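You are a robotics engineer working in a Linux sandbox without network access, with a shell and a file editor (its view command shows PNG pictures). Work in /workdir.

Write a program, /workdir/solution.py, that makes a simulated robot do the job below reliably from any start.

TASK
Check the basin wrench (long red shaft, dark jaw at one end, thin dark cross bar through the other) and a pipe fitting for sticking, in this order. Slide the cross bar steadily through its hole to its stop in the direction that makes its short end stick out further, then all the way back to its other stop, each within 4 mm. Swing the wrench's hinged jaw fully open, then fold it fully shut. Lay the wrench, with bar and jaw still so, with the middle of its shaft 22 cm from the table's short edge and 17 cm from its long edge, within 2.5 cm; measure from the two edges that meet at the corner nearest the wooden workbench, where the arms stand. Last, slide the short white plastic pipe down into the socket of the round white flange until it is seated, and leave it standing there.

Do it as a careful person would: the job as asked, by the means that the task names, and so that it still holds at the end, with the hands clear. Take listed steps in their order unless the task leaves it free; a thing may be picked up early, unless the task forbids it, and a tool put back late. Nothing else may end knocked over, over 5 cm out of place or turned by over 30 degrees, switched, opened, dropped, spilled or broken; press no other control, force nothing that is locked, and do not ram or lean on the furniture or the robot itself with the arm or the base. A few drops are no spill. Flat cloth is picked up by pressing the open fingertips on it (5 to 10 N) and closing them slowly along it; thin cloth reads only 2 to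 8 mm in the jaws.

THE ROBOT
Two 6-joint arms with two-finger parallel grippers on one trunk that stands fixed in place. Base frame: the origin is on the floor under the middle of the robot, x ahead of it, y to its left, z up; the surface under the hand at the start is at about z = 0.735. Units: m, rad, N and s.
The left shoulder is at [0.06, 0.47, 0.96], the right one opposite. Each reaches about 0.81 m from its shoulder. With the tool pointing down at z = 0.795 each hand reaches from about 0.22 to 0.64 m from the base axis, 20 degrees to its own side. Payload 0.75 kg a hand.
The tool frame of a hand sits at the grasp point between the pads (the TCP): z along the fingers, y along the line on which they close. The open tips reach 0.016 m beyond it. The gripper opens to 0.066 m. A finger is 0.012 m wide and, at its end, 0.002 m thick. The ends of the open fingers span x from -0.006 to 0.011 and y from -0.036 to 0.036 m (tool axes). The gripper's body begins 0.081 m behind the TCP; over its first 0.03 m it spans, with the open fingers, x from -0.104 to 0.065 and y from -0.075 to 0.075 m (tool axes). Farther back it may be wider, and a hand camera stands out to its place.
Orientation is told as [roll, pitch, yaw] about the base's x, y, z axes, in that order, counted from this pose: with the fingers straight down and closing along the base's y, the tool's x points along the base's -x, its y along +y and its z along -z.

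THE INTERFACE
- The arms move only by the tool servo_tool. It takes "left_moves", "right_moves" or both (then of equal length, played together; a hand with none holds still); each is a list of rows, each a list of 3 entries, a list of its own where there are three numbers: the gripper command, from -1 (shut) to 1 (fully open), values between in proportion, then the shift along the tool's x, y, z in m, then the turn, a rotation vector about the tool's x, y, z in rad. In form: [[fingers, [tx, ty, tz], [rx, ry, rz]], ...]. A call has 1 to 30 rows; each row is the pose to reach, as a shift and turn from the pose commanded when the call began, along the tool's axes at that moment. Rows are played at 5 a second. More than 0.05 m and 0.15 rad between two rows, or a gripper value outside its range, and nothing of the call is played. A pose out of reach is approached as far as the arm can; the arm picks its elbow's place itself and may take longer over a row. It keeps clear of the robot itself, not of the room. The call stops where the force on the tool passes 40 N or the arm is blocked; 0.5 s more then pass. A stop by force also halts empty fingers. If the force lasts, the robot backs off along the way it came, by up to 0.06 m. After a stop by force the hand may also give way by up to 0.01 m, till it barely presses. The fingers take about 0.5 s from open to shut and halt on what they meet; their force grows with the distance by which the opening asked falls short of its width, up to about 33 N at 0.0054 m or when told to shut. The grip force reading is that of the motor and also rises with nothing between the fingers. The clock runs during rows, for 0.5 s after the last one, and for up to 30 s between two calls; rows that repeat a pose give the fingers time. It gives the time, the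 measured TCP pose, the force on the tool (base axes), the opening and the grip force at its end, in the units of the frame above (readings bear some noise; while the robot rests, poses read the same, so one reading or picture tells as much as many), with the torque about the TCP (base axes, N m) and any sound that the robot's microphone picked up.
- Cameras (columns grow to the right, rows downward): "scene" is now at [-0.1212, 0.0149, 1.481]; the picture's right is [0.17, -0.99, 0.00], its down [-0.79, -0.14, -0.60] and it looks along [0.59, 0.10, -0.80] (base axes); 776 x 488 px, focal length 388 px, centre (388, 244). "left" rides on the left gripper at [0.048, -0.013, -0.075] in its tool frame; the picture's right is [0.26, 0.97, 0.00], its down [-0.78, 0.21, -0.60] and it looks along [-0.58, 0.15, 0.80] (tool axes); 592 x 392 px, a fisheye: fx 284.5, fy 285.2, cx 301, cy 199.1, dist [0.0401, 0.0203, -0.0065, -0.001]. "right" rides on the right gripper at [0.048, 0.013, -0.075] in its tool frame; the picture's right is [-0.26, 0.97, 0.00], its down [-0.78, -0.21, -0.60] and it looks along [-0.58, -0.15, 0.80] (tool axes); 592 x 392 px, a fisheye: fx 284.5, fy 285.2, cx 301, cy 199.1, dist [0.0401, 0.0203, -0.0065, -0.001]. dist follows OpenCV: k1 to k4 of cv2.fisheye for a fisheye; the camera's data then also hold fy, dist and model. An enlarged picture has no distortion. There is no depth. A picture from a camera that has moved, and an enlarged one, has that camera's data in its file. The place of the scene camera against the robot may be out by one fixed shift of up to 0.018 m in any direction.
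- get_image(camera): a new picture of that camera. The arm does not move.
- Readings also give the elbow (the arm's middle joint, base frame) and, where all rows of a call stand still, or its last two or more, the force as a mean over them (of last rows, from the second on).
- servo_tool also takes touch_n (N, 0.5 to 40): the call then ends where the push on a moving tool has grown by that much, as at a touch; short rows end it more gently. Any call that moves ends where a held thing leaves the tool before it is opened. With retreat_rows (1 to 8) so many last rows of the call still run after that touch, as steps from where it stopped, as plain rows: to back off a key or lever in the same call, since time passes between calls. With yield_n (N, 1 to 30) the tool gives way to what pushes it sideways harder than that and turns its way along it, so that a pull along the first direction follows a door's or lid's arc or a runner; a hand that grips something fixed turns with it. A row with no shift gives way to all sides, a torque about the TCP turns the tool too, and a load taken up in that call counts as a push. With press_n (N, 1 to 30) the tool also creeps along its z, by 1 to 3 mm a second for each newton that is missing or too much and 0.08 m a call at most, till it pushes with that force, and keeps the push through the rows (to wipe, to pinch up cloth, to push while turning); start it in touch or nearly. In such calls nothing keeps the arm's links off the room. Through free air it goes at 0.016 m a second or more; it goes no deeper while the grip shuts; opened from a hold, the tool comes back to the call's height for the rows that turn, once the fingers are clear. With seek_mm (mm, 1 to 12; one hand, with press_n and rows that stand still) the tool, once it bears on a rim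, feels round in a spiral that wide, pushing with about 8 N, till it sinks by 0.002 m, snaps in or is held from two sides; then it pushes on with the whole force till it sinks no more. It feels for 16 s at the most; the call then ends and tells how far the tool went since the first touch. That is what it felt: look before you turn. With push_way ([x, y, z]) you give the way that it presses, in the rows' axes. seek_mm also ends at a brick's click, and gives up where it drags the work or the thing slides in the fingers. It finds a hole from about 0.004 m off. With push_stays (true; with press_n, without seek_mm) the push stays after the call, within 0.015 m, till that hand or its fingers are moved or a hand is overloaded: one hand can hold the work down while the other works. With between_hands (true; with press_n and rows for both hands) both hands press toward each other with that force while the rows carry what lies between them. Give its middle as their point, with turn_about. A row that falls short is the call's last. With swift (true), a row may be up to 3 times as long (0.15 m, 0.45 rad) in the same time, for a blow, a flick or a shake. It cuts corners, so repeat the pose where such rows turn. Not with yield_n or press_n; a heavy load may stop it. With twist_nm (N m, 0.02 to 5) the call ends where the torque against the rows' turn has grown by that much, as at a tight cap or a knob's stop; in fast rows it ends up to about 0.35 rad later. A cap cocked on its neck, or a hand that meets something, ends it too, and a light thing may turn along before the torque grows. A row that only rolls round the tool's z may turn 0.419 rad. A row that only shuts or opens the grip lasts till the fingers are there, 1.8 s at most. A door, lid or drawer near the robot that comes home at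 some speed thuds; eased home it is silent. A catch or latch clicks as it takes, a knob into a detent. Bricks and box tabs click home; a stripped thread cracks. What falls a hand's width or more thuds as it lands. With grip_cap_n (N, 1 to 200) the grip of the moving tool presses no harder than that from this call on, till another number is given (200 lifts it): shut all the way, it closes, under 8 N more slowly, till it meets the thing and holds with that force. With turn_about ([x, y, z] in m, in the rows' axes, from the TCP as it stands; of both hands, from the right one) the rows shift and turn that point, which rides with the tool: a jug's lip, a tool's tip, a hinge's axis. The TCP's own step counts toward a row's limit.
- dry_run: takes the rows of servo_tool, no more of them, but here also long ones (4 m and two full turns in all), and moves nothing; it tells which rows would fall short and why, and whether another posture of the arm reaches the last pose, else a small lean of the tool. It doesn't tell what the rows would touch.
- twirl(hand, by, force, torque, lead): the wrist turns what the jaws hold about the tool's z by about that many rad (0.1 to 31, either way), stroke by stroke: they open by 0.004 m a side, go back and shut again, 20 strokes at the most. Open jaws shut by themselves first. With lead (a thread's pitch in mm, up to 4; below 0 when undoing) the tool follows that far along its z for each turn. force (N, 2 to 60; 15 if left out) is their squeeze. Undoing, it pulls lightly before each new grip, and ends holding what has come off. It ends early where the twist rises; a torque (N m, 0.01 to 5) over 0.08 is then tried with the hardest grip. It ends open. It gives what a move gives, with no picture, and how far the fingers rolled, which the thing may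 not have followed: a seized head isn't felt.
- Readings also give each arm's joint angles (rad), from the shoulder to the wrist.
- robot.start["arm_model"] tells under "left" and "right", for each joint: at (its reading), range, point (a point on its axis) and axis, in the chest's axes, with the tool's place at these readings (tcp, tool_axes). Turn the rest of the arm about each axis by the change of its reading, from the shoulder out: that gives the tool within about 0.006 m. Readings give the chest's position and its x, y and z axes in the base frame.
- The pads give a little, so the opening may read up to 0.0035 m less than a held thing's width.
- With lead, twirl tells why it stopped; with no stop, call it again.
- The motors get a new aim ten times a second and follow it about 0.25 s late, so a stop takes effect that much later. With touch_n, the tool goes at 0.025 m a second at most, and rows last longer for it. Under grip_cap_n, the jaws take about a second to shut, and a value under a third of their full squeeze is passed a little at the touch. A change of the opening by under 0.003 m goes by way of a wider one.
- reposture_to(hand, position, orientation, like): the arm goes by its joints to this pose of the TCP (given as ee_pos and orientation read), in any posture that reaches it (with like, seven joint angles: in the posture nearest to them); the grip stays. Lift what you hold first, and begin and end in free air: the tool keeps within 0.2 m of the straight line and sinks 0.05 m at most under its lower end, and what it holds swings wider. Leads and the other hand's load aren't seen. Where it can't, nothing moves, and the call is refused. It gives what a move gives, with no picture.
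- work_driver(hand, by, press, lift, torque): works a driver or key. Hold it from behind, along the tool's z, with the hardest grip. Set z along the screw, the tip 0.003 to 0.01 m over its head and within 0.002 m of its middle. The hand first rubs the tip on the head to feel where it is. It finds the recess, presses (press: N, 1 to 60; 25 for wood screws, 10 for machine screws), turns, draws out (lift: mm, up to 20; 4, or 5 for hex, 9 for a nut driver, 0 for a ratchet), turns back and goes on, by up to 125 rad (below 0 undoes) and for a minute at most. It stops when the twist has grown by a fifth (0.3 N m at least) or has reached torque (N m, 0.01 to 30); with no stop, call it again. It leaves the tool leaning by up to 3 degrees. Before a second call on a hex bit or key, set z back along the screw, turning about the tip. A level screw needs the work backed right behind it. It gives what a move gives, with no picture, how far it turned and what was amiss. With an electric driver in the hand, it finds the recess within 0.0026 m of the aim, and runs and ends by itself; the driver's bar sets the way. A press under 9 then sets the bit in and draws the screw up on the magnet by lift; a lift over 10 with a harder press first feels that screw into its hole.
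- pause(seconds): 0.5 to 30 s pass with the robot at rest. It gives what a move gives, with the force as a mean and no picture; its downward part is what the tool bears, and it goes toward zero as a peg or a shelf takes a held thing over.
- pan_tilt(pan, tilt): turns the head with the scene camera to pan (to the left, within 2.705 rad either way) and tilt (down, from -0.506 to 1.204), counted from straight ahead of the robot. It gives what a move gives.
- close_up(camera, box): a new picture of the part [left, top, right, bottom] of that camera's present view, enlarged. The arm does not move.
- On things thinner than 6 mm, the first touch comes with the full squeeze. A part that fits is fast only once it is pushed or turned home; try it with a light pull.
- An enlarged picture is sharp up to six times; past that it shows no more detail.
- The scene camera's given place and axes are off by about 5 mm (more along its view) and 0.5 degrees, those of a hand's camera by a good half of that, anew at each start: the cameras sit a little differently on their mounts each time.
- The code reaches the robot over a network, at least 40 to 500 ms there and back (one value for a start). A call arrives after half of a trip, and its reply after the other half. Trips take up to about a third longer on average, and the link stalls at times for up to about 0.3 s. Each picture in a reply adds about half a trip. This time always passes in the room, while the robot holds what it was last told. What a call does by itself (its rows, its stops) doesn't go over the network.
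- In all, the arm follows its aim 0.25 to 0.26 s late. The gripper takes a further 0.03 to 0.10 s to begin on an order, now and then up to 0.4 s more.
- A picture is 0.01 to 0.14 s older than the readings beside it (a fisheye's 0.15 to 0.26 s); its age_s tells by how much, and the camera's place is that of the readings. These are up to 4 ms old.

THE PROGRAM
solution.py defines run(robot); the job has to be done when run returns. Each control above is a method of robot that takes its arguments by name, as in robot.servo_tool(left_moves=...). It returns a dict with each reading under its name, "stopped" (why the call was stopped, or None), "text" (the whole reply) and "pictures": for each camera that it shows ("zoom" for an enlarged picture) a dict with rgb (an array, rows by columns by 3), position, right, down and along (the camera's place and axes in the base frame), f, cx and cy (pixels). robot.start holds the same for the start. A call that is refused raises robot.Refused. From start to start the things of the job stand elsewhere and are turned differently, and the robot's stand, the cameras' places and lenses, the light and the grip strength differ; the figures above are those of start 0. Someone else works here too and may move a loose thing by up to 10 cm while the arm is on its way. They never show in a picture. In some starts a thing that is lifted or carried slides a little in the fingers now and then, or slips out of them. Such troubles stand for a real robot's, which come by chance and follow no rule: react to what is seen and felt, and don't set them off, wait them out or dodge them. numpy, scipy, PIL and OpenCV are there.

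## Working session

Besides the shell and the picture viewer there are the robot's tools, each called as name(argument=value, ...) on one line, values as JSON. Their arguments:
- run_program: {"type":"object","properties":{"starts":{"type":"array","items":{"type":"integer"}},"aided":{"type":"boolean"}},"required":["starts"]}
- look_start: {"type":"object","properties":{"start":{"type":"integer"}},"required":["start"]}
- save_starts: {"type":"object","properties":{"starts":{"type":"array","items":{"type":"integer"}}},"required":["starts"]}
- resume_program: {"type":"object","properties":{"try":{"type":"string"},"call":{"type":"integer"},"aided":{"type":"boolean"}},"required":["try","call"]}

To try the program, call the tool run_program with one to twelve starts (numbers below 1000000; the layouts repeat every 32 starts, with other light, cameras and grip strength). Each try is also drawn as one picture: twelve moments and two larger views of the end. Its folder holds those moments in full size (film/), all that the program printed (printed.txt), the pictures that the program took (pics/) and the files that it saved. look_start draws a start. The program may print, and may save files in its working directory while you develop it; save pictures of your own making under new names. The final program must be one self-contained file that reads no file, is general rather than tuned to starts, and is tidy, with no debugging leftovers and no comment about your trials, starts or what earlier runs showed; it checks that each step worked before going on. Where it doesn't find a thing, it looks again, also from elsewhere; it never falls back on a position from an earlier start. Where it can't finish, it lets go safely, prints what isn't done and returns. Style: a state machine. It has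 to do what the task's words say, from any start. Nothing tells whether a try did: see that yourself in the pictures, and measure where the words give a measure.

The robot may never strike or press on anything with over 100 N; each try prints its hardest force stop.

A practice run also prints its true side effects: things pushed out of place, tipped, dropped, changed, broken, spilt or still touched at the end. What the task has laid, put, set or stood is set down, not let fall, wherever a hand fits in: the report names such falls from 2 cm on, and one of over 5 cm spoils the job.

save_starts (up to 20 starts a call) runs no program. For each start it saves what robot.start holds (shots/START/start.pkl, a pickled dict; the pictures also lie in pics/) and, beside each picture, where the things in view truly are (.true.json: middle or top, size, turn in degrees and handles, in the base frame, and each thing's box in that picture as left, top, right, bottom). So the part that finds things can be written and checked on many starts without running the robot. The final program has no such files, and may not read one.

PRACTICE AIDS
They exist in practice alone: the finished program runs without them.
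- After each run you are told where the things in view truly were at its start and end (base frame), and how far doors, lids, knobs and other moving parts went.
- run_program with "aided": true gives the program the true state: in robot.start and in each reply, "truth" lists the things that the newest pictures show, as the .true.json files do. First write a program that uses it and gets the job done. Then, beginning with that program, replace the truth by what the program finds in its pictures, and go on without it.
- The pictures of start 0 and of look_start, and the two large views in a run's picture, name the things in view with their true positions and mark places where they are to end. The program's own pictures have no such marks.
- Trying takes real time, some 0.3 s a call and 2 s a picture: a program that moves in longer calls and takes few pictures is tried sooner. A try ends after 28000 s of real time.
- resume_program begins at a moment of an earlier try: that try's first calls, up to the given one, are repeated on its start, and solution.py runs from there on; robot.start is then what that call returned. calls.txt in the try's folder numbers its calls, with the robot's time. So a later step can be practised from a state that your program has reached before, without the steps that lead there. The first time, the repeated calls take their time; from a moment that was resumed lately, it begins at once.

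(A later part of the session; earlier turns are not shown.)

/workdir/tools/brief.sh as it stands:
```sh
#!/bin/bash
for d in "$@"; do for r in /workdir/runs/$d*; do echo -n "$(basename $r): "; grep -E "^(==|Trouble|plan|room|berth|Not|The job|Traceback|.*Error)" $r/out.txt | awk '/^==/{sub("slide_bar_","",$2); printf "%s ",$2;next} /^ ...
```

run_program(starts=[124,80,101,156,165,188,97,98,99,100,102,103], aided=true)

```text
start 124: the program ran to its end; ended at 285 s after 144 calls; force stops 0; side effects: none; picture: runs/048_start124/film.png
truly, at the start (base frame, m): wrench cross bar middle [0.298, 0.47, 0.744], slid to 0.008 (shut 0.0, open 0.03); wrench jaw middle [0.571, 0.433, 0.746], turned to 0.2 degrees (shut 0.0, open 60.0); basin wrench middle [0.426, 0.442, 0.745], turned 1.0 degrees; folding table top [0.55, -0.05, 0.735], turned -90.0 degrees; white pipe stub middle [0.297, 0.299, 0.746], turned -49.0 degrees; socket flange middle [0.461, 0.283, 0.751], turned -166.0 degrees; rubber stopper middle [0.363, 0.051, 0.746], turned 0.0 degrees; rubber eraser block middle [0.365, 0.084, 0.747], turned -10.0 degrees; square key middle [0.386, 0.066, 0.742], turned -101.0 degrees; steel coupler middle [0.402, 0.048, 0.744], turned 0.0 degrees; dark nut middle [0.398, 0.067, 0.741], turned 0.0 degrees; wooden dowel middle [0.392, -0.041, 0.741], turned -2.0 degrees; green cap middle [0.374, -0.069, 0.744], turned 0.0 degrees; brass slug middle [0.414, 0.065, 0.741], turned 0.0 degrees; rubber washer middle [0.43, 0.05, 0.74], turned 0.0 degrees; carpenter pencil middle [0.429, 0.075, 0.741], turned -18.0 degrees
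truly, at the end (base frame, m): wrench cross bar middle [0.298, 0.382, 0.744], slid to 0.0002 (shut 0.0, open 0.03); wrench jaw middle [0.572, 0.341, 0.746], turned to -0.0 degrees (shut 0.0, open 60.0); basin wrench middle [0.427, 0.349, 0.745], turned 2.0 degrees; folding table top [0.55, -0.05, 0.735], turned -90.0 degrees; white pipe stub middle [0.465, 0.279, 0.796], turned 84.0 degrees; socket flange middle [0.465, 0.278, 0.751], turned -167.0 degrees; right tool box latch middle [0.307, -0.53, 0.924], turned to 84.0 degrees (shut 0.0, open 100.0); braided connector middle [0.427, -0.444, 0.816], turned -90.0 degrees; copper pipe middle [0.449, -0.469, 0.803], turned 4.0 degrees; oil tin cap middle [0.442, -0.59, 0.787], turned 100.0 degrees; hand cleaner jar middle [0.486, -0.522, 0.791], turned 119.0 degrees; tool box middle [0.477, -0.382, 0.834], turned -90.0 degrees; cutting oil tin middle [0.477, -0.584, 0.787], turned 100.0 degrees; ferrule pack middle [0.467, -0.424, 0.801], turned -102.0 degrees; primer can cap middle [0.556, -0.495, 0.856], turned 0.0 degrees; brass plug middle [0.461, -0.489, 0.77], turned 0.0 degrees
truly, parts that move: wrench cross bar slides from 0 (shut) to 30 (open) mm: 8 at the start, -0 to 30 on the way, 0.2 at the end; wrench jaw turns from 0 (shut) to 60 (open) degrees: 0.2 at the start, -0 to 60 on the way, -0 at the end; right tool box latch turns from 0 (shut) to 100 (open) degrees: 84 at the start, 84 to 84 on the way, 84 at the end; left tool box latch turns from 0 (shut) to 100 (open) degrees: 84 at the start, 84 to 84 on the way, 84 at the end; large roller wheel turns from 0 (shut) to 360 (open) degrees: 0.7 at the start, 0.7 to 0.7 on the way, 0.7 at the end; small roller wheel turns from 0 (shut) to 360 (open) degrees: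 0.4 at the start, 0.4 to 0.4 on the way, 0.4 at the end
The job is done.

start 80: the program ran to its end; ended at 400 s after 197 calls; force stops 0; side effects: none; picture: runs/048_start80/film.png
truly, at the start (base frame, m): wrench cross bar middle [0.298, 0.01, 0.744], slid to 0.008 (shut 0.0, open 0.03); wrench jaw middle [0.517, 0.176, 0.746], turned to 0.2 degrees (shut 0.0, open 60.0); basin wrench middle [0.409, 0.081, 0.745], turned 46.0 degrees; white pipe stub middle [0.456, -0.153, 0.746], turned 33.0 degrees; socket flange middle [0.453, -0.008, 0.751], turned -24.0 degrees; bagged supply tube middle [0.379, 0.251, 0.745], turned 43.0 degrees; rubber eraser block middle [0.552, -0.177, 0.747], turned 35.0 degrees; square key middle [0.58, -0.175, 0.742], turned -56.0 degrees; rubber stopper middle [0.574, -0.202, 0.746], turned 45.0 degrees; dark nut middle [0.588, -0.165, 0.741], turned 45.0 degrees; brass slug middle [0.6, -0.156, 0.741], turned 45.0 degrees; carpenter pencil middle [0.604, -0.139, 0.741], turned 27.0 degrees; steel coupler middle [0.604, -0.176, 0.744], turned 45.0 degrees; rubber washer middle [0.623, -0.155, 0.74], turned 45.0 degrees; large socket middle [0.637, -0.143, 0.748], turned 45.0 degrees; large roller wheel middle [0.537, 0.104, 0.747], turned to 0.7 degrees (shut 0.0, open 360.0)
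truly, at the end (base frame, m): wrench cross bar middle [0.317, -0.05, 0.744], slid to 0.0005 (shut 0.0, open 0.03); wrench jaw middle [0.501, 0.157, 0.746], turned to 0.0 degrees (shut 0.0, open 60.0); basin wrench middle [0.416, 0.04, 0.745], turned 59.0 degrees; white pipe stub middle [0.441, -0.065, 0.796], turned -81.0 degrees; socket flange middle [0.441, -0.065, 0.751], turned -22.0 degrees; bagged supply tube middle [0.379, 0.251, 0.745], turned 43.0 degrees
truly, parts that move: wrench cross bar slides from 0 (shut) to 30 (open) mm: 8 at the start, -0 to 30 on the way, 0.5 at the end; wrench jaw turns from 0 (shut) to 60 (open) degrees: 0.2 at the start, -0 to 60 on the way, 0 at the end; large roller wheel turns from 0 (shut) to 360 (open) degrees: 0.7 at the start, 0.7 to 0.7 on the way, 0.7 at the end; small roller wheel turns from 0 (shut) to 360 (open) degrees: 0.4 at the start, 0.4 to 0.4 on the way, 0.4 at the end; left tool box latch turns from 0 (shut) to 100 (open) degrees: 84 at the start, 84 to 84 on the way, 84 at the end
Trouble: the left arm was stopped: stopped in row 2 (left hand): the held thing left the tool; the commanded pose is now the measured one
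The job is done.

start 101: the program ran to its end; ended at 508 s after 217 calls; force stops 0; side effects: none; picture: runs/048_start101/film.png
truly, at the start (base frame, m): wrench cross bar middle [0.248, -0.08, 0.744], slid to 0.008 (shut 0.0, open 0.03); wrench jaw middle [0.521, -0.117, 0.746], turned to 0.2 degrees (shut 0.0, open 60.0); basin wrench middle [0.376, -0.108, 0.745], turned 1.0 degrees; folding table top [0.45, -0.6, 0.735], turned -90.0 degrees; white pipe stub middle [0.252, -0.333, 0.746], turned -4.0 degrees; socket flange middle [0.38, -0.293, 0.751], turned -90.0 degrees; bagged supply tube middle [0.445, -0.041, 0.745], turned -2.0 degrees; flux brush middle [0.327, -0.445, 0.741], turned 3.0 degrees; yellow pencil middle [0.412, -0.441, 0.744], turned -177.0 degrees; carpenter pencil middle [0.329, -0.475, 0.741], turned -18.0 degrees; rubber eraser block middle [0.265, -0.466, 0.747], turned -10.0 degrees; large socket middle [0.349, -0.501, 0.748], turned 0.0 degrees; amber screwdriver middle [0.399, -0.453, 0.751], turned -179.0 degrees; brass slug middle [0.314, -0.485, 0.741], turned 0.0 degrees; dark nut middle [0.298, -0.483, 0.741], turned 0.0 degrees; square key middle [0.286, -0.484, 0.742], turned -101.0 degrees
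truly, at the end (base frame, m): wrench cross bar middle [0.255, -0.325, 0.744], slid to 0.0 (shut 0.0, open 0.03); wrench jaw middle [0.39, -0.083, 0.746], turned to 0.0 degrees (shut 0.0, open 60.0); basin wrench middle [0.332, -0.216, 0.745], turned 71.0 degrees; folding table top [0.45, -0.6, 0.735], turned -90.0 degrees; white pipe stub middle [0.38, -0.286, 0.796], turned -95.0 degrees; socket flange middle [0.379, -0.287, 0.751], turned -88.0 degrees; left tool box latch middle [0.207, -0.784, 0.924], turned to 84.0 degrees (shut 0.0, open 100.0); screw packet middle [0.319, -0.754, 0.825], turned 4.0 degrees; steel coupler middle [0.302, -0.502, 0.744], turned 0.0 degrees; large socket middle [0.349, -0.501, 0.748], turned 0.0 degrees; rubber stopper middle [0.263, -0.499, 0.746], turned 0.0 degrees; parts dish middle [0.322, -0.765, 0.83], turned 1.0 degrees; pocket screwdriver middle [0.333, -0.607, 0.744], turned -4.0 degrees; wooden dowel middle [0.292, -0.591, 0.741], turned -2.0 degrees; steel ferrule middle [0.345, -0.596, 0.742], turned 0.0 degrees; green cap middle [0.274, -0.619, 0.744], turned 0.0 degrees
truly, parts that move: wrench cross bar slides from 0 (shut) to 30 (open) mm: 8 at the start, -0 to 30 on the way, 0 at the end; wrench jaw turns from 0 (shut) to 60 (open) degrees: 0.2 at the start, -0 to 60 on the way, 0 at the end; left tool box latch turns from 0 (shut) to 100 (open) degrees: 84 at the start, 84 to 84 on the way, 84 at the end; large roller wheel turns from 0 (shut) to 360 (open) degrees: 0.7 at the start, 0.7 to 0.7 on the way, 0.7 at the end; small roller wheel turns from 0 (shut) to 360 (open) degrees: 0.4 at the start, 0.4 to 0.4 on the way, 0.4 at the end
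Trouble: the flange is not where it was
The job is done.

start 156: the program ran to its end; ended at 345 s after 146 calls; force stops 0; side effects: none; picture: runs/048_start156/film.png
truly, at the start (base frame, m): wrench cross bar middle [0.298, 0.47, 0.744], slid to 0.008 (shut 0.0, open 0.03); wrench jaw middle [0.571, 0.433, 0.746], turned to 0.2 degrees (shut 0.0, open 60.0); basin wrench middle [0.427, 0.442, 0.745], turned 1.0 degrees; folding table top [0.55, -0.05, 0.735], turned -90.0 degrees; white pipe stub middle [0.297, 0.299, 0.746], turned -49.0 degrees; socket flange middle [0.461, 0.283, 0.751], turned -166.0 degrees; rubber stopper middle [0.363, 0.051, 0.746], turned 0.0 degrees; rubber eraser block middle [0.365, 0.084, 0.747], turned -10.0 degrees; square key middle [0.386, 0.066, 0.742], turned -101.0 degrees; steel coupler middle [0.402, 0.048, 0.744], turned 0.0 degrees; dark nut middle [0.398, 0.067, 0.741], turned 0.0 degrees; green cap middle [0.374, -0.069, 0.744], turned 0.0 degrees; wooden dowel middle [0.392, -0.041, 0.741], turned -2.0 degrees; brass slug middle [0.414, 0.065, 0.741], turned 0.0 degrees; pocket screwdriver middle [0.433, -0.057, 0.744], turned -4.0 degrees; rubber washer middle [0.43, 0.05, 0.74], turned 0.0 degrees
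truly, at the end (base frame, m): wrench cross bar middle [0.339, 0.226, 0.744], slid to 0.0 (shut 0.0, open 0.03); wrench jaw middle [0.469, 0.47, 0.746], turned to 1.8 degrees (shut 0.0, open 60.0); basin wrench middle [0.414, 0.336, 0.745], turned 73.0 degrees; folding table top [0.55, -0.05, 0.735], turned -90.0 degrees; white pipe stub middle [0.46, 0.279, 0.796], turned 84.0 degrees; socket flange middle [0.46, 0.279, 0.751], turned -167.0 degrees; right tool box latch middle [0.307, -0.531, 0.924], turned to 84.0 degrees (shut 0.0, open 100.0); braided connector middle [0.427, -0.444, 0.816], turned -90.0 degrees; copper pipe middle [0.449, -0.469, 0.803], turned 4.0 degrees; oil tin cap middle [0.441, -0.59, 0.787], turned 100.0 degrees; aerator pack middle [0.436, -0.42, 0.801], turned -105.0 degrees; hand cleaner jar middle [0.485, -0.522, 0.791], turned 119.0 degrees; tool box middle [0.477, -0.383, 0.834], turned -90.0 degrees; cutting oil tin middle [0.477, -0.584, 0.787], turned 100.0 degrees; ferrule pack middle [0.467, -0.424, 0.801], turned -102.0 degrees; primer can cap middle [0.556, -0.495, 0.856], turned 0.0 degrees
truly, parts that move: wrench cross bar slides from 0 (shut) to 30 (open) mm: 8 at the start, -0 to 30 on the way, 0 at the end; wrench jaw turns from 0 (shut) to 60 (open) degrees: 0.2 at the start, 0 to 60 on the way, 1.8 at the end; left tool box latch turns from 0 (shut) to 100 (open) degrees: 84 at the start, 84 to 84 on the way, 84 at the end; right tool box latch turns from 0 (shut) to 100 (open) degrees: 84 at the start, 84 to 84 on the way, 84 at the end; large roller wheel turns from 0 (shut) to 360 (open) degrees: 0.7 at the start, 0.7 to 0.7 on the way, 0.7 at the end; small roller wheel turns from 0 (shut) to 360 (open) degrees: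 0.4 at the start, 0.4 to 0.4 on the way, 0.4 at the end
Trouble: the basin wrench is not where it was
The job is done.

start 165: the program ran to its end; ended at 349 s after 161 calls; force stops 0; side effects: none; picture: runs/048_start165/film.png
truly, at the start (base frame, m): wrench cross bar middle [0.248, -0.08, 0.744], slid to 0.008 (shut 0.0, open 0.03); wrench jaw middle [0.52, -0.117, 0.746], turned to 0.2 degrees (shut 0.0, open 60.0); basin wrench middle [0.376, -0.108, 0.745], turned 1.0 degrees; white pipe stub middle [0.252, -0.333, 0.746], turned -4.0 degrees; socket flange middle [0.38, -0.293, 0.751], turned -90.0 degrees; amber screwdriver middle [0.399, -0.454, 0.751], turned -179.0 degrees; midget wrench pouch middle [0.455, -0.375, 0.738], turned -1.0 degrees; bagged supply tube middle [0.445, -0.041, 0.745], turned -2.0 degrees; small socket middle [0.502, -0.45, 0.75], turned 0.0 degrees; spline roller middle [0.512, -0.322, 0.747], turned -48.0 degrees; half-inch wrench middle [0.458, -0.467, 0.741], turned 0.0 degrees; thin wrench middle [0.455, -0.479, 0.745], turned -4.0 degrees; large roller wheel middle [0.453, -0.256, 0.747], turned to 0.7 degrees (shut 0.0, open 360.0); medium wrench middle [0.459, -0.492, 0.742], turned 0.0 degrees; large socket middle [0.349, -0.501, 0.748], turned 0.0 degrees; carpenter pencil middle [0.329, -0.475, 0.741], turned -18.0 degrees
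truly, at the end (base frame, m): wrench cross bar middle [0.203, -0.174, 0.744], slid to 0.0003 (shut 0.0, open 0.03); wrench jaw middle [0.476, -0.216, 0.746], turned to 0.0 degrees (shut 0.0, open 60.0); basin wrench middle [0.332, -0.208, 0.745], turned 2.0 degrees; folding table top [0.45, -0.6, 0.735], turned -90.0 degrees; white pipe stub middle [0.379, -0.29, 0.796], turned 73.0 degrees; socket flange middle [0.379, -0.29, 0.751], turned -90.0 degrees; left tool box latch middle [0.207, -0.785, 0.924], turned to 84.0 degrees (shut 0.0, open 100.0); screw packet middle [0.319, -0.754, 0.825], turned 4.0 degrees; parts dish middle [0.322, -0.765, 0.83], turned 1.0 degrees; large socket middle [0.349, -0.501, 0.748], turned 0.0 degrees; steel coupler middle [0.302, -0.502, 0.744], turned 0.0 degrees; pocket screwdriver middle [0.333, -0.607, 0.744], turned -4.0 degrees; wooden dowel middle [0.292, -0.591, 0.741], turned -2.0 degrees; steel ferrule middle [0.345, -0.596, 0.742], turned 0.0 degrees; rubber stopper middle [0.263, -0.499, 0.746], turned 0.0 degrees; green cap middle [0.273, -0.619, 0.744], turned 0.0 degrees
truly, parts that move: wrench cross bar slides from 0 (shut) to 30 (open) mm: 8 at the start, -0 to 30 on the way, 0.3 at the end; wrench jaw turns from 0 (shut) to 60 (open) degrees: 0.2 at the start, 0 to 60 on the way, 0 at the end; large roller wheel turns from 0 (shut) to 360 (open) degrees: 0.7 at the start, 0.7 to 0.7 on the way, 0.7 at the end; left tool box latch turns from 0 (shut) to 100 (open) degrees: 84 at the start, 84 to 84 on the way, 84 at the end; small roller wheel turns from 0 (shut) to 360 (open) degrees: 0.4 at the start, 0.4 to 0.4 on the way, 0.4 at the end
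The job is done.

start 188: the program ran to its end; ended at 328 s after 158 calls; force stops 0; side effects: none; picture: runs/048_start188/film.png
truly, at the start (base frame, m): wrench cross bar middle [0.298, 0.47, 0.744], slid to 0.008 (shut 0.0, open 0.03); wrench jaw middle [0.571, 0.433, 0.746], turned to 0.2 degrees (shut 0.0, open 60.0); basin wrench middle [0.426, 0.442, 0.745], turned 1.0 degrees; folding table top [0.55, -0.05, 0.735], turned -90.0 degrees; white pipe stub middle [0.297, 0.299, 0.746], turned -49.0 degrees; socket flange middle [0.461, 0.283, 0.751], turned -166.0 degrees; rubber stopper middle [0.363, 0.051, 0.746], turned 0.0 degrees; rubber eraser block middle [0.365, 0.084, 0.747], turned -10.0 degrees; square key middle [0.386, 0.066, 0.742], turned -101.0 degrees; steel coupler middle [0.402, 0.048, 0.744], turned 0.0 degrees; dark nut middle [0.398, 0.067, 0.741], turned 0.0 degrees; wooden dowel middle [0.392, -0.041, 0.741], turned -2.0 degrees; green cap middle [0.374, -0.069, 0.744], turned 0.0 degrees; brass slug middle [0.414, 0.065, 0.741], turned 0.0 degrees; rubber washer middle [0.43, 0.05, 0.74], turned 0.0 degrees; carpenter pencil middle [0.429, 0.075, 0.741], turned -18.0 degrees
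truly, at the end (base frame, m): wrench cross bar middle [0.298, 0.385, 0.744], slid to 0.0007 (shut 0.0, open 0.03); wrench jaw middle [0.57, 0.336, 0.746], turned to 0.1 degrees (shut 0.0, open 60.0); basin wrench middle [0.426, 0.348, 0.745], turned 1.0 degrees; folding table top [0.55, -0.05, 0.735], turned -90.0 degrees; white pipe stub middle [0.465, 0.284, 0.796], turned 33.0 degrees; socket flange middle [0.464, 0.284, 0.751], turned -166.0 degrees; right tool box latch middle [0.307, -0.53, 0.924], turned to 84.0 degrees (shut 0.0, open 100.0); braided connector middle [0.427, -0.444, 0.816], turned -90.0 degrees; copper pipe middle [0.449, -0.469, 0.803], turned 4.0 degrees; oil tin cap middle [0.442, -0.59, 0.787], turned 100.0 degrees; hand cleaner jar middle [0.486, -0.522, 0.791], turned 119.0 degrees; tool box middle [0.477, -0.382, 0.834], turned -90.0 degrees; cutting oil tin middle [0.477, -0.584, 0.787], turned 100.0 degrees; primer can cap middle [0.556, -0.495, 0.856], turned 0.0 degrees; ferrule pack middle [0.467, -0.424, 0.801], turned -102.0 degrees; brass plug middle [0.461, -0.489, 0.77], turned 0.0 degrees
truly, parts that move: wrench cross bar slides from 0 (shut) to 30 (open) mm: 8 at the start, -0 to 30 on the way, 0.7 at the end; wrench jaw turns from 0 (shut) to 60 (open) degrees: 0.2 at the start, -0 to 60 on the way, 0.1 at the end; right tool box latch turns from 0 (shut) to 100 (open) degrees: 84 at the start, 84 to 84 on the way, 84 at the end; left tool box latch turns from 0 (shut) to 100 (open) degrees: 84 at the start, 84 to 84 on the way, 84 at the end; large roller wheel turns from 0 (shut) to 360 (open) degrees: 0.7 at the start, 0.7 to 0.7 on the way, 0.7 at the end; small roller wheel turns from 0 (shut) to 360 (open) degrees: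 0.4 at the start, 0.4 to 0.4 on the way, 0.4 at the end
Trouble: the left arm was stopped: stopped in row 11 (left hand): the held thing left the tool; the commanded pose is now the measured one
The job is done.

start 97: the program ran to its end; ended at 396 s after 198 calls; force stops 0; side effects: none; picture: runs/048_start97/film.png
truly, at the start (base frame, m): wrench cross bar middle [0.243, 0.091, 0.744], slid to 0.008 (shut 0.0, open 0.03); wrench jaw middle [0.461, 0.258, 0.746], turned to 0.2 degrees (shut 0.0, open 60.0); basin wrench middle [0.353, 0.162, 0.745], turned 46.0 degrees; white pipe stub middle [0.358, -0.076, 0.746], turned 89.0 degrees; socket flange middle [0.419, 0.059, 0.751], turned 163.0 degrees; bagged supply tube middle [0.344, 0.286, 0.745], turned 43.0 degrees; large roller wheel middle [0.501, 0.14, 0.747], turned to 0.7 degrees (shut 0.0, open 360.0); rubber eraser block middle [0.517, -0.142, 0.747], turned 35.0 degrees; brad box middle [0.569, 0.353, 0.746], turned 108.0 degrees; square key middle [0.544, -0.14, 0.742], turned -56.0 degrees; midget wrench pouch middle [0.587, 0.057, 0.738], turned 44.0 degrees; rubber stopper middle [0.539, -0.167, 0.746], turned 45.0 degrees; spline roller middle [0.59, 0.135, 0.747], turned -3.0 degrees; steel coupler middle [0.569, -0.141, 0.744], turned 45.0 degrees; rubber washer middle [0.587, -0.12, 0.74], turned 45.0 degrees; large socket middle [0.601, -0.107, 0.748], turned 45.0 degrees
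truly, at the end (base frame, m): wrench cross bar middle [0.274, -0.008, 0.744], slid to 0.0 (shut 0.0, open 0.03); wrench jaw middle [0.465, 0.192, 0.746], turned to 0.1 degrees (shut 0.0, open 60.0); basin wrench middle [0.376, 0.078, 0.745], turned 57.0 degrees; white pipe stub middle [0.442, 0.061, 0.796], turned -83.0 degrees; socket flange middle [0.442, 0.061, 0.751], turned 164.0 degrees; bagged supply tube middle [0.344, 0.286, 0.745], turned 43.0 degrees; left tool box latch middle [0.701, -0.408, 0.924], turned to 84.0 degrees (shut 0.0, open 100.0)
truly, parts that move: wrench cross bar slides from 0 (shut) to 30 (open) mm: 8 at the start, -0 to 30 on the way, 0 at the end; wrench jaw turns from 0 (shut) to 60 (open) degrees: 0.2 at the start, 0 to 60 on the way, 0.1 at the end; large roller wheel turns from 0 (shut) to 360 (open) degrees: 0.7 at the start, 0.7 to 0.7 on the way, 0.7 at the end; left tool box latch turns from 0 (shut) to 100 (open) degrees: 84 at the start, 84 to 84 on the way, 84 at the end; small roller wheel turns from 0 (shut) to 360 (open) degrees: 0.4 at the start, 0.4 to 0.4 on the way, 0.4 at the end
Trouble: the left arm was stopped: stopped in row 7 (left hand): the held thing left the tool; the commanded pose is now the measured one
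The job is done.

start 98: the program ran to its end; ended at 353 s after 175 calls; force stops 0; side effects: none; picture: runs/048_start98/film.png
truly, at the start (base frame, m): wrench cross bar middle [0.25, 0.102, 0.744], slid to 0.008 (shut 0.0, open 0.03); wrench jaw middle [0.469, 0.269, 0.746], turned to 0.2 degrees (shut 0.0, open 60.0); basin wrench middle [0.36, 0.174, 0.745], turned 46.0 degrees; white pipe stub middle [0.423, -0.058, 0.746], turned -161.0 degrees; socket flange middle [0.419, 0.078, 0.751], turned -48.0 degrees; bagged supply tube middle [0.344, 0.286, 0.745], turned 43.0 degrees; large roller wheel middle [0.501, 0.14, 0.747], turned to 0.7 degrees (shut 0.0, open 360.0); brad box middle [0.569, 0.353, 0.746], turned 108.0 degrees; rubber eraser block middle [0.517, -0.142, 0.747], turned 35.0 degrees; rubber stopper middle [0.539, -0.167, 0.746], turned 45.0 degrees; midget wrench pouch middle [0.587, 0.056, 0.738], turned 44.0 degrees; steel coupler middle [0.569, -0.141, 0.744], turned 45.0 degrees; solder spool middle [0.645, 0.325, 0.756], turned 5.0 degrees; spline roller middle [0.59, 0.135, 0.747], turned -3.0 degrees; large socket middle [0.601, -0.108, 0.748], turned 45.0 degrees; torpedo level middle [0.647, 0.234, 0.747], turned 136.0 degrees
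truly, at the end (base frame, m): wrench cross bar middle [0.275, -0.008, 0.744], slid to 0.0004 (shut 0.0, open 0.03); wrench jaw middle [0.46, 0.198, 0.746], turned to -0.0 degrees (shut 0.0, open 60.0); basin wrench middle [0.374, 0.082, 0.745], turned 59.0 degrees; white pipe stub middle [0.45, 0.071, 0.796], turned 161.0 degrees; socket flange middle [0.45, 0.071, 0.751], turned -48.0 degrees; bagged supply tube middle [0.344, 0.286, 0.745], turned 43.0 degrees; left tool box latch middle [0.701, -0.408, 0.924], turned to 84.0 degrees (shut 0.0, open 100.0)
truly, parts that move: wrench cross bar slides from 0 (shut) to 30 (open) mm: 8 at the start, -0 to 30 on the way, 0.4 at the end; wrench jaw turns from 0 (shut) to 60 (open) degrees: 0.2 at the start, -0 to 60 on the way, -0 at the end; large roller wheel turns from 0 (shut) to 360 (open) degrees: 0.7 at the start, 0.7 to 0.7 on the way, 0.7 at the end; left tool box latch turns from 0 (shut) to 100 (open) degrees: 84 at the start, 84 to 84 on the way, 84 at the end; small roller wheel turns from 0 (shut) to 360 (open) degrees: 0.4 at the start, 0.4 to 0.4 on the way, 0.4 at the end
The job is done.

start 99: the program ran to its end; ended at 401 s after 178 calls; force stops 0; side effects: none; picture: runs/048_start99/film.png
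truly, at the start (base frame, m): wrench cross bar middle [0.299, 0.085, 0.745], slid to 0.008 (shut 0.0, open 0.03); wrench jaw middle [0.518, 0.252, 0.746], turned to 0.2 degrees (shut 0.0, open 60.0); basin wrench middle [0.41, 0.156, 0.745], turned 46.0 degrees; white pipe stub middle [0.429, -0.156, 0.746], turned 11.0 degrees; socket flange middle [0.436, 0.045, 0.751], turned 44.0 degrees; large roller wheel middle [0.536, 0.103, 0.747], turned to 0.8 degrees (shut 0.0, open 360.0); bagged supply tube middle [0.379, 0.251, 0.745], turned 43.0 degrees; brad box middle [0.604, 0.317, 0.746], turned 108.0 degrees; rubber eraser block middle [0.552, -0.177, 0.747], turned 35.0 degrees; solder spool middle [0.681, 0.29, 0.756], turned 5.0 degrees; square key middle [0.58, -0.175, 0.742], turned -56.0 degrees; midget wrench pouch middle [0.622, 0.021, 0.738], turned 44.0 degrees; carpenter pencil middle [0.604, -0.139, 0.741], turned 27.0 degrees; rubber stopper middle [0.574, -0.202, 0.746], turned 45.0 degrees; spline roller middle [0.625, 0.099, 0.747], turned -3.0 degrees; steel coupler middle [0.604, -0.177, 0.744], turned 45.0 degrees
truly, at the end (base frame, m): wrench cross bar middle [0.401, -0.094, 0.744], slid to 0.0 (shut 0.0, open 0.03); wrench jaw middle [0.386, 0.183, 0.746], turned to 0.0 degrees (shut 0.0, open 60.0); basin wrench middle [0.408, 0.04, 0.745], turned 104.0 degrees; folding table top [0.778, -0.141, 0.735], turned -45.0 degrees; white pipe stub middle [0.471, 0.061, 0.796], turned -55.0 degrees; socket flange middle [0.471, 0.061, 0.751], turned 44.0 degrees; bagged supply tube middle [0.379, 0.251, 0.745], turned 43.0 degrees
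truly, parts that move: wrench cross bar slides from 0 (shut) to 30 (open) mm: 8 at the start, -0 to 30 on the way, 0 at the end; wrench jaw turns from 0 (shut) to 60 (open) degrees: 0.2 at the start, -0 to 60 on the way, 0 at the end; large roller wheel turns from 0 (shut) to 360 (open) degrees: 0.8 at the start, 0.8 to 0.8 on the way, 0.8 at the end; small roller wheel turns from 0 (shut) to 360 (open) degrees: 0.1 at the start, 0.1 to 0.1 on the way, 0.1 at the end; left tool box latch turns from 0 (shut) to 100 (open) degrees: 84 at the start, 84 to 84 on the way, 84 at the end
The job is done.

start 100: the program ran to its end; ended at 431 s after 171 calls; force stops 0; side effects: none; picture: runs/048_start100/film.png
truly, at the start (base frame, m): wrench cross bar middle [0.232, 0.001, 0.744], slid to 0.008 (shut 0.0, open 0.03); wrench jaw middle [0.451, 0.168, 0.746], turned to 0.2 degrees (shut 0.0, open 60.0); basin wrench middle [0.343, 0.072, 0.745], turned 46.0 degrees; white pipe stub middle [0.368, -0.037, 0.746], turned 60.0 degrees; socket flange middle [0.447, 0.071, 0.751], turned 38.0 degrees; rubber eraser block middle [0.517, -0.142, 0.747], turned 35.0 degrees; square key middle [0.544, -0.14, 0.742], turned -56.0 degrees; bagged supply tube middle [0.344, 0.286, 0.745], turned 43.0 degrees; rubber stopper middle [0.539, -0.167, 0.746], turned 45.0 degrees; dark nut middle [0.552, -0.13, 0.741], turned 45.0 degrees; brass slug middle [0.565, -0.121, 0.741], turned 45.0 degrees; carpenter pencil middle [0.569, -0.104, 0.741], turned 27.0 degrees; steel coupler middle [0.569, -0.141, 0.744], turned 45.0 degrees; rubber washer middle [0.587, -0.12, 0.74], turned 45.0 degrees; large socket middle [0.601, -0.108, 0.748], turned 45.0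 degrees; large roller wheel middle [0.501, 0.14, 0.747], turned to 0.7 degrees (shut 0.0, open 360.0)
truly, at the end (base frame, m): wrench cross bar middle [0.277, -0.014, 0.744], slid to 0.0006 (shut 0.0, open 0.03); wrench jaw middle [0.462, 0.191, 0.746], turned to -0.0 degrees (shut 0.0, open 60.0); basin wrench middle [0.376, 0.075, 0.745], turned 59.0 degrees; white pipe stub middle [0.449, 0.068, 0.796], turned 68.0 degrees; socket flange middle [0.449, 0.068, 0.751], turned 37.0 degrees; bagged supply tube middle [0.344, 0.286, 0.745], turned 43.0 degrees; brad box middle [0.569, 0.353, 0.746], turned 108.0 degrees
truly, parts that move: wrench cross bar slides from 0 (shut) to 30 (open) mm: 8 at the start, -0 to 30 on the way, 0.6 at the end; wrench jaw turns from 0 (shut) to 60 (open) degrees: 0.2 at the start, -0 to 60 on the way, -0 at the end; large roller wheel turns from 0 (shut) to 360 (open) degrees: 0.7 at the start, 0.7 to 0.7 on the way, 0.7 at the end; left tool box latch turns from 0 (shut) to 100 (open) degrees: 84 at the start, 84 to 84 on the way, 84 at the end; small roller wheel turns from 0 (shut) to 360 (open) degrees: 0.4 at the start, 0.4 to 0.4 on the way, 0.4 at the end
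Trouble: the basin wrench is not where it was
The job is done.

start 102: the program ran to its end; ended at 411 s after 175 calls; force stops 0; side effects: none; picture: runs/048_start102/film.png
truly, at the start (base frame, m): wrench cross bar middle [0.255, 0.067, 0.744], slid to 0.008 (shut 0.0, open 0.03); wrench jaw middle [0.474, 0.234, 0.746], turned to 0.2 degrees (shut 0.0, open 60.0); basin wrench middle [0.365, 0.139, 0.745], turned 46.0 degrees; white pipe stub middle [0.414, -0.105, 0.746], turned 50.0 degrees; socket flange middle [0.47, 0.03, 0.751], turned -49.0 degrees; bagged supply tube middle [0.379, 0.251, 0.745], turned 43.0 degrees; large roller wheel middle [0.537, 0.104, 0.747], turned to 0.7 degrees (shut 0.0, open 360.0); brad box middle [0.604, 0.317, 0.746], turned 108.0 degrees; rubber stopper middle [0.574, -0.202, 0.746], turned 45.0 degrees; midget wrench pouch middle [0.622, 0.021, 0.738], turned 44.0 degrees; steel coupler middle [0.604, -0.177, 0.744], turned 45.0 degrees; large socket middle [0.636, -0.143, 0.748], turned 45.0 degrees; spline roller middle [0.625, 0.099, 0.747], turned -3.0 degrees; solder spool middle [0.681, 0.29, 0.756], turned 5.0 degrees; torpedo level middle [0.683, 0.198, 0.747], turned 136.0 degrees
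truly, at the end (base frame, m): wrench cross bar middle [0.331, -0.065, 0.744], slid to 0.0002 (shut 0.0, open 0.03); wrench jaw middle [0.468, 0.175, 0.746], turned to 0.0 degrees (shut 0.0, open 60.0); basin wrench middle [0.409, 0.043, 0.745], turned 71.0 degrees; folding table top [0.778, -0.141, 0.735], turned -45.0 degrees; white pipe stub middle [0.473, 0.029, 0.796], turned 8.0 degrees; socket flange middle [0.472, 0.028, 0.751], turned -48.0 degrees; bagged supply tube middle [0.379, 0.251, 0.745], turned 43.0 degrees
truly, parts that move: wrench cross bar slides from 0 (shut) to 30 (open) mm: 8 at the start, -0 to 30 on the way, 0.2 at the end; wrench jaw turns from 0 (shut) to 60 (open) degrees: 0.2 at the start, 0 to 60 on the way, 0 at the end; large roller wheel turns from 0 (shut) to 360 (open) degrees: 0.7 at the start, 0.7 to 0.7 on the way, 0.7 at the end; small roller wheel turns from 0 (shut) to 360 (open) degrees: 0.4 at the start, 0.4 to 0.4 on the way, 0.4 at the end
Trouble: the right arm was stopped: stopped in row 7 (right hand): the held thing left the tool; the commanded pose is now the measured one
The job is done.

start 103: the program ran to its end; ended at 409 s after 181 calls; force stops 0; side effects: none; picture: runs/048_start103/film.png
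truly, at the start (base frame, m): wrench cross bar middle [0.241, -0.01, 0.744], slid to 0.008 (shut 0.0, open 0.03); wrench jaw middle [0.46, 0.157, 0.746], turned to 0.2 degrees (shut 0.0, open 60.0); basin wrench middle [0.352, 0.062, 0.745], turned 46.0 degrees; white pipe stub middle [0.412, -0.135, 0.746], turned 87.0 degrees; socket flange middle [0.453, 0.021, 0.751], turned 133.0 degrees; bagged supply tube middle [0.379, 0.251, 0.745], turned 43.0 degrees; rubber eraser block middle [0.552, -0.177, 0.747], turned 35.0 degrees; brad box middle [0.604, 0.317, 0.746], turned 108.0 degrees; large roller wheel middle [0.537, 0.104, 0.747], turned to 0.7 degrees (shut 0.0, open 360.0); square key middle [0.58, -0.175, 0.742], turned -56.0 degrees; rubber stopper middle [0.574, -0.202, 0.746], turned 45.0 degrees; dark nut middle [0.588, -0.166, 0.741], turned 45.0 degrees; brass slug middle [0.6, -0.157, 0.741], turned 45.0 degrees; carpenter pencil middle [0.604, -0.139, 0.741], turned 27.0 degrees; steel coupler middle [0.604, -0.177, 0.744], turned 45.0 degrees; rubber washer middle [0.623, -0.156, 0.74], turned 45.0 degrees
truly, at the end (base frame, m): wrench cross bar middle [0.313, -0.047, 0.744], slid to 0.0 (shut 0.0, open 0.03); wrench jaw middle [0.504, 0.152, 0.746], turned to 0.1 degrees (shut 0.0, open 60.0); basin wrench middle [0.415, 0.039, 0.745], turned 57.0 degrees; white pipe stub middle [0.475, 0.006, 0.796], turned -67.0 degrees; socket flange middle [0.474, 0.007, 0.751], turned 134.0 degrees; bagged supply tube middle [0.379, 0.251, 0.745], turned 43.0 degrees
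truly, parts that move: wrench cross bar slides from 0 (shut) to 30 (open) mm: 8 at the start, -0 to 30 on the way, 0 at the end; wrench jaw turns from 0 (shut) to 60 (open) degrees: 0.2 at the start, -0 to 60 on the way, 0.1 at the end; large roller wheel turns from 0 (shut) to 360 (open) degrees: 0.7 at the start, 0.7 to 0.7 on the way, 0.7 at the end; small roller wheel turns from 0 (shut) to 360 (open) degrees: 0.4 at the start, 0.4 to 0.4 on the way, 0.4 at the end; left tool box latch turns from 0 (shut) to 100 (open) degrees: 84 at the start, 84 to 84 on the way, 84 at the end
The job is done.
```

```bash
cd /workdir; tools/brief.sh 048_; grep -v "parts\|track" runs/048_start80/out.txt | cut -c1-170 | sed -n '/== lay_wrench/,$p' | grep -v "down \[" | head -50;  grep -v "parts\|track" runs/048_start101/out.txt | cut -c1-170 | sed -n '/== seat_pipe/,$p' | grep -v "down \["
```

```text
048_start100:  out (b 0.0r) back (b 0.09r) <Trouble: the basin wrench is not where it was> recover survey back (b 0.62l) swing_jaw (b 0.0l) lay_wrench [berth 0.98] (b 0.03l) check_wrench survey seat_pipe (w 0.88l) find_socket enter_socket push_home check_all <The job is done.> 
048_start101:  out [room 3.48] (b 0.0r) (b 0.01r) back (b 0.02r) swing_jaw (b 1.61r) lay_wrench [berth 2.39] (w 0.87r) (b 5.67r) check_wrench survey seat_pipe (w 0.71r) find_socket enter_socket push_home find_socket <Trouble: the flange is not where it was> recover survey seat_pipe (w 1.33r) find_socket enter_socket push_home check_all <The job is done.> 
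048_start102:  out (b 0.1l) back (b 0.11l) swing_jaw (b 0.0l) lay_wrench [berth 1.03] (b 1.44l) check_wrench survey seat_pipe (w 1.78r) <Trouble: the right arm was stopped: stopped in row 7 (right hand): the held thing left the tool; the commanded> recover survey seat_pipe (w 2.37r) find_socket enter_socket push_home check_all <The job is done.> 
048_start103:  out (b 0.0r) back (b 0.07r) swing_jaw (b 0.04l) lay_wrench [berth 2.1] (f 0.47l) (b 0.66l) check_wrench survey seat_pipe (w 0.45r) find_socket enter_socket push_home check_all <The job is done.> 
048_start124:  out (b 0.1l) back (b 0.1l) swing_jaw (b 0.16l) lay_wrench [berth 1.4] (b 0.01l) check_wrench survey seat_pipe (w 1.57l) find_socket enter_socket push_home check_all <The job is done.> 
048_start156:  out (b 0.14l) back (b 0.1l) swing_jaw (b 0.16l) <Trouble: the basin wrench is not where it was> recover survey swing_jaw (b 0.0l) lay_wrench [berth 1.64] (b 0.0l) check_wrench survey seat_pipe (w 1.56l) find_socket enter_socket push_home check_all <The job is done.> 
048_start165:  out (b 0.41r) back (b 0.42r) swing_jaw (b 1.39r) lay_wrench [berth 1.13] (b 0.0r) check_wrench survey seat_pipe (w 0.34r) seat_pipe (w 0.75r) find_socket enter_socket push_home check_all <The job is done.> 
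048_start188:  out (b 0.1l) back (b 0.11l) swing_jaw (b 0.16l) lay_wrench [berth 1.32] (b 0.0l) <Trouble: the left arm was stopped: stopped in row 11 (left hand): the held thing left the tool; the commanded > recover survey lay_wrench [berth 1.18] (b 0.0l) check_wrench survey seat_pipe (w 1.59l) find_socket enter_socket push_home check_all <The job is done.> 
048_start80:  out (b 0.11r) back (b 0.14r) swing_jaw (b 1.19l) lay_wrench [room 2.53] (b 1.03l) [berth 0.78] (b 0.53l) <Trouble: the left arm was stopped: stopped in row 2 (left hand): the held thing left the tool; the commanded p> recover survey lay_wrench [berth 0.64] (b 0.35l) check_wrench survey seat_pipe (w 1.63r) find_socket enter_socket push_home check_all <The job is done.> 
048_start97:  out (b 0.29l) back (b 0.04l) swing_jaw (b 0.0l) lay_wrench [berth 2.23] (f 0.23l) (b 0.04l) check_wrench survey seat_pipe (w 0.52l) <Trouble: the left arm was stopped: stopped in row 7 (left hand): the held thing left the tool; the commanded p> recover survey seat_pipe (w 0.58r) find_socket enter_socket push_home check_all <The job is done.> 
048_start98:  out (b 0.27l) back (b 0.0l) swing_jaw (b 0.0l) lay_wrench [berth 2.46] (f 0.19l) (b 0.0l) check_wrench survey seat_pipe (w 0.95r) find_socket enter_socket push_home check_all <The job is done.> 
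048_start99:  out (b 0.18l) back (b 0.44l) swing_jaw (b 0.14l) lay_wrench [berth 3.17] (f 0.23l) (b 0.19l) check_wrench survey seat_pipe (w 1.08r) find_socket enter_socket push_home check_all <The job is done.> 
== lay_wrench W 412,87,745 y48 t0 | 0.0 | -0.0 | P 456,-153,746 y33 t0 | F 439,-70,751 y-21 t0
room 2.53 1.12 [ 0.41826726  0.10902736  0.744       1.03788586  0.00045089 -0.040953  ]
plan basin wrench 0 1.03 left [47. 49. 73.  0. 58. 95.]
   held 0.0168 [0.3 1.1 0.1 4.5 1.1 1.5] W 411,88,745 y48 t0 | 0.0 | 0.0 | P 456,-153,746 y33 t0 | F 439,-70,751 y-21 t0
   carried [ -0.8  -2.1   0.   -1.6  -2.2 -21. ] 0.0168 W 411,102,745 y58 t0 | 0.0 | 0.0 | P 456,-153,746 y33 t0 | F 439,-70,751 y-21 t0
   set [-0.1  0.1 -0.5 -0.6 -0.7 -2. ] W 412,105,745 y59 t0 | 0.0 | 0.0 | P 456,-153,746 y33 t0 | F 439,-70,751 y-21 t0
berth 0.78 [-4.  0.] 59.0
plan basin wrench 0 0.53 left [ 44.  46.  79.   0.  55. 103.]
   held 0.0168 [ 0.6 -0.6  0.2 -1.9 -4.2 -0.6] W 412,105,745 y59 t0 | 0.0 | 0.0 | P 456,-153,746 y33 t0 | F 439,-70,751 y-21 t0
   lifted 0.018 [  2.6  -4.9  11.2 -17.9 -20.3  -0.6] W 411,104,745 y58 t0 | 0.0005 | -0.0 | P 456,-153,746 y33 t0 | F 439,-70,751 y-21 t0
Trouble: the left arm was stopped: stopped in row 2 (left hand): the held thing left the tool; the commanded pose is now the measured one
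== recover W 411,104,745 y58 t0 | 0.0005 | -0.0 | P 456,-153,746 y33 t0 | F 439,-70,751 y-21 t0
== survey W 411,104,745 y58 t0 | 0.0005 | -0.0 | P 456,-153,746 y33 t0 | F 439,-70,751 y-21 t0
   find flange [(0.49, 0.82, [0.445, -0.07]), (0.49, 0.81, [0.445, -0.07]), (0.2, 0.56, [0.676, -0.283]), (0.18, 0.56, [0.551, 0.1]), (0.18, 0.52, [0.463, 0.351])]
== lay_wrench W 411,104,745 y58 t0 | 0.0005 | -0.0 | P 456,-153,746 y33 t0 | F 439,-70,751 y-21 t0
berth 0.64 [0. 0.] 59.0
plan basin wrench 0 0.35 left [40. 46. 81. 18. 53. 88.]
   held 0.0167 [ 0.3 -0.9  0.4 -1.1 -0.6 -3.1] W 411,103,745 y58 t0 | 0.0005 | 0.0 | P 456,-153,746 y33 t0 | F 439,-70,751 y-21 t0
   lifted 0.018 [-0.5 -1.  -1.2  2.1 -4.  -2.3] W 411,103,762 y58 t0 | 0.0005 | 0.0 | P 456,-153,746 y33 t0 | F 439,-70,751 y-21 t0
   carried [ 0.8 -1.5  0.4  2.8 -4.  -6.5] 0.0167 W 417,39,763 y59 t0 | 0.0005 | 0.0 | P 456,-153,746 y33 t0 | F 439,-70,751 y-21 t0
   set [-0.4  0.   0.5 -1.8  2.6  5. ] W 416,40,745 y59 t0 | 0.0005 | 0.0 | P 456,-153,746 y33 t0 | F 439,-70,751 y-21 t0
== check_wrench W 416,40,745 y59 t0 | 0.0005 | 0.0 | P 456,-153,746 y33 t0 | F 439,-70,751 y-21 t0
off goal [ 2.2 -0.2]
== survey W 416,40,745 y59 t0 | 0.0005 | 0.0 | P 456,-153,746 y33 t0 | F 439,-70,751 y-21 t0
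== seat_pipe W 416,40,745 y59 t0 | 0.0005 | 0.0 | P 456,-153,746 y33 t0 | F 439,-70,751 y-21 t0
plan white pipe 0 1.63 right [ 43.  35. 110. -68.  14.  72.]
   held 0.0208 [ 0.2  1.9 -0.2  0.6 -4.8  0.4] W 416,40,745 y59 t0 | 0.0005 | 0.0 | P 455,-151,746 y31 t5 | F 439,-70,751 y-21 t0
== find_socket W 416,40,745 y59 t0 | 0.0005 | 0.0 | P 459,-63,841 y138 t89 | F 439,-70,751 y-21 t0
   pipe [ -0.8  -0.    1.1   0.  -20.6] 0.96
   socket [-1.6  1.7 -1.5] [0.97, 0.78]
   off [22.1  5.3 22.9]  P 461,-63,843 y131 t89 | F 439,-70,751 y-21 t0
== enter_socket W 416,40,745 y59 t0 | 0.0005 | 0.0 | P 461,-63,843 y131 t89 | F 439,-70,751 y-21 t0
   weave [-2.2  0.2 -2.5]  P 450,-64,816 y-168 t75 | F 437,-67,751 y-21 t0
   weave [ 0.6  0.3 -3.5]  P 452,-63,815 y-166 t75 | F 440,-67,751 y-21 t0
== push_home W 416,40,745 y59 t0 | 0.0005 | 0.0 | P 452,-63,815 y-166 t75 | F 440,-67,751 y-21 t0
   in [-0.9  0.6  0.3  0.5  6.1  1.9] W 416,40,745 y59 t0 | 0.0005 | 0.0 | P 438,-68,806 y147 t89 | F 437,-67,751 y-22 t0
   in [ 1.4  2.7  2.   5.7 -8.9  8.5] W 416,40,745 y59 t0 | 0.0005 | 0.0 | P 441,-66,796 y116 t90 | F 440,-65,751 y-22 t0
   socket [1.  4.7 2. ] [0.86, 0.93]
== check_all W 416,40,745 y59 t0 | 0.0005 | 0.0 | P 441,-65,796 y-81 t90 | F 441,-65,751 y-22 t0
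   stands [446.8 -65.   -1.4   0.7   4.8] [0.91, 0.83, 0.98]
off goal [ 2.1 -0.2]
The job is done.
== seat_pipe W 332,-216,745 y71 t0 | 0.0 | 0.0 | P 432,-194,746 y-4 t0 | F 380,-293,751 y-90 t0
plan white pipe 0 0.71 right [ 52.  35. 118. -86.  32. 134.]
   held 0.0198 [ 0.7  0.9 -0.4  0.5  1.4  1.2] W 332,-216,745 y71 t0 | 0.0 | 0.0 | P 432,-193,746 y-3 t0 | F 380,-293,751 y-90 t0
== find_socket W 332,-216,745 y71 t0 | 0.0 | 0.0 | P 410,-298,843 y-9 t110 | F 380,-293,751 y-90 t0
   pipe [ -2.    0.2  -3.9 284.7  -8.7] 0.86
   socket [-0.3  2.3 -1.7] [0.99, 0.89]
   off [ 40.7 -11.2  23.2]  P 410,-301,841 y-11 t110 | F 380,-293,751 y-90 t0
== enter_socket W 332,-216,745 y71 t0 | 0.0 | 0.0 | P 410,-301,841 y-11 t110 | F 380,-293,751 y-90 t0
   weave [7.1 2.7 5.1]  P 402,-291,822 y175 t76 | F 381,-292,751 y-90 t0
   weave [8.6 3.5 4.7]  P 404,-290,822 y174 t75 | F 381,-292,751 y-90 t0
   weave [11.1  2.5  3.9]  P 406,-291,821 y175 t75 | F 381,-292,751 y-90 t0
   weave [12.9  2.6  3.2]  P 408,-291,820 y176 t74 | F 380,-292,751 y-90 t0
   weave [15.7  2.3  2.4]  P 410,-291,820 y176 t74 | F 380,-291,751 y-90 t0
== push_home W 332,-216,745 y71 t0 | 0.0 | 0.0 | P 410,-291,820 y176 t74 | F 380,-291,751 y-90 t0
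   in [  8.8   2.8  14.9   3.2 -39.4  11.3] W 332,-216,745 y71 t0 | 0.0 | 0.0 | P 406,-286,821 y-177 t83 | F 380,-290,751 y-89 t0
== find_socket W 332,-216,745 y71 t0 | 0.0 | 0.0 | P 406,-284,862 y-180 t83 | F 379,-290,751 y-89 t0
   pipe [   1.8   -0.    -1.7 -144.    11.6] 0.84
   socket [ 5.2  4.6 -3.6] [0.66, 0.44]
Trouble: the flange is not where it was
== recover W 332,-216,745 y71 t0 | 0.0 | 0.0 | P 419,-291,838 y-175 t81 | F 379,-290,751 y-89 t0
== survey W 332,-216,745 y71 t0 | 0.0 | 0.0 | P 433,-190,746 y-4 t0 | F 379,-290,751 y-89 t0
   stands [ 380.3 -288.4   -2.    24.   -11.2] [0.88, 0.89, 0.33]
   stands [ 380.5 -288.4    7.7   33.9  -10.7] [0.88, 0.92, 0.45]
   stands [ 380.5 -288.3   -1.1  -31.    17.9] [0.88, 0.92, 0.23]
   stands [ 380.3 -288.4   -2.1   24.2  -11.2] [0.88, 0.89, 0.33]
   stands [ 374.4 -293.     4.8   25.6   -0.6] [0.16, 0.35, 0.44]
   stands [ 380.4 -288.3   -4.7  -17.8    0.9] [0.89, 0.91, 0.21]
   stands [ 380.5 -288.4    3.   -29.7   18.8] [0.88, 0.92, 0.28]
   stands [ 380.5 -288.4    7.6   34.6   -8.8] [0.88, 0.92, 0.43]
   stands [ 382.9 -283.8   -0.     3.8   -7.5] [0.27, 0.47, 0.22]
== seat_pipe W 332,-216,745 y71 t0 | 0.0 | 0.0 | P 433,-190,746 y-4 t0 | F 379,-290,751 y-89 t0
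plan white pipe 0 1.33 right [ 52.  35. 117. -85.  32. 133.]
   held 0.0198 [-0.4  0.6 -0.1  3.5 -1.  -0.1] W 332,-216,745 y71 t0 | 0.0 | 0.0 | P 433,-189,746 y-4 t1 | F 379,-290,751 y-89 t0
== find_socket W 332,-216,745 y71 t0 | 0.0 | 0.0 | P 400,-293,840 y134 t89 | F 379,-290,751 y-89 t0
   pipe [  1.4  -0.5  -0.4  15.7 -16.1] 0.9
   socket [ 0.   2.3 -1.6] [0.97, 0.84]
   off [23.4 -5.2 20.1]  P 401,-294,841 y119 t90 | F 379,-290,751 y-89 t0
== enter_socket W 332,-216,745 y71 t0 | 0.0 | 0.0 | P 401,-294,841 y119 t90 | F 379,-290,751 y-89 t0
   weave [-1.3 -0.2 -3.7]  P 392,-291,816 y170 t74 | F 378,-289,751 y-89 t0
== push_home W 332,-216,745 y71 t0 | 0.0 | 0.0 | P 392,-291,816 y170 t74 | F 378,-289,751 y-89 t0
   in [-0.2  0.3 -0.  -0.7  3.9  3.4] W 332,-216,745 y71 t0 | 0.0 | 0.0 | P 377,-289,807 y168 t88 | F 376,-288,751 y-88 t0
   in [  1.6   2.    0.5   1.3 -15.7   7.9] W 332,-216,745 y71 t0 | 0.0 | 0.0 | P 379,-287,796 y156 t89 | F 378,-287,751 y-88 t0
   socket [0.3 3.8 0.3] [1.0, 0.92]
== check_all W 332,-216,745 y71 t0 | 0.0 | 0.0 | P 380,-286,796 y-95 t90 | F 379,-287,751 y-88 t0
   stands [ 380.5 -284.5   -0.7    1.6    8.2] [0.87, 0.88, 0.94]
off goal [ 6.3 -3.5]
The job is done.
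```

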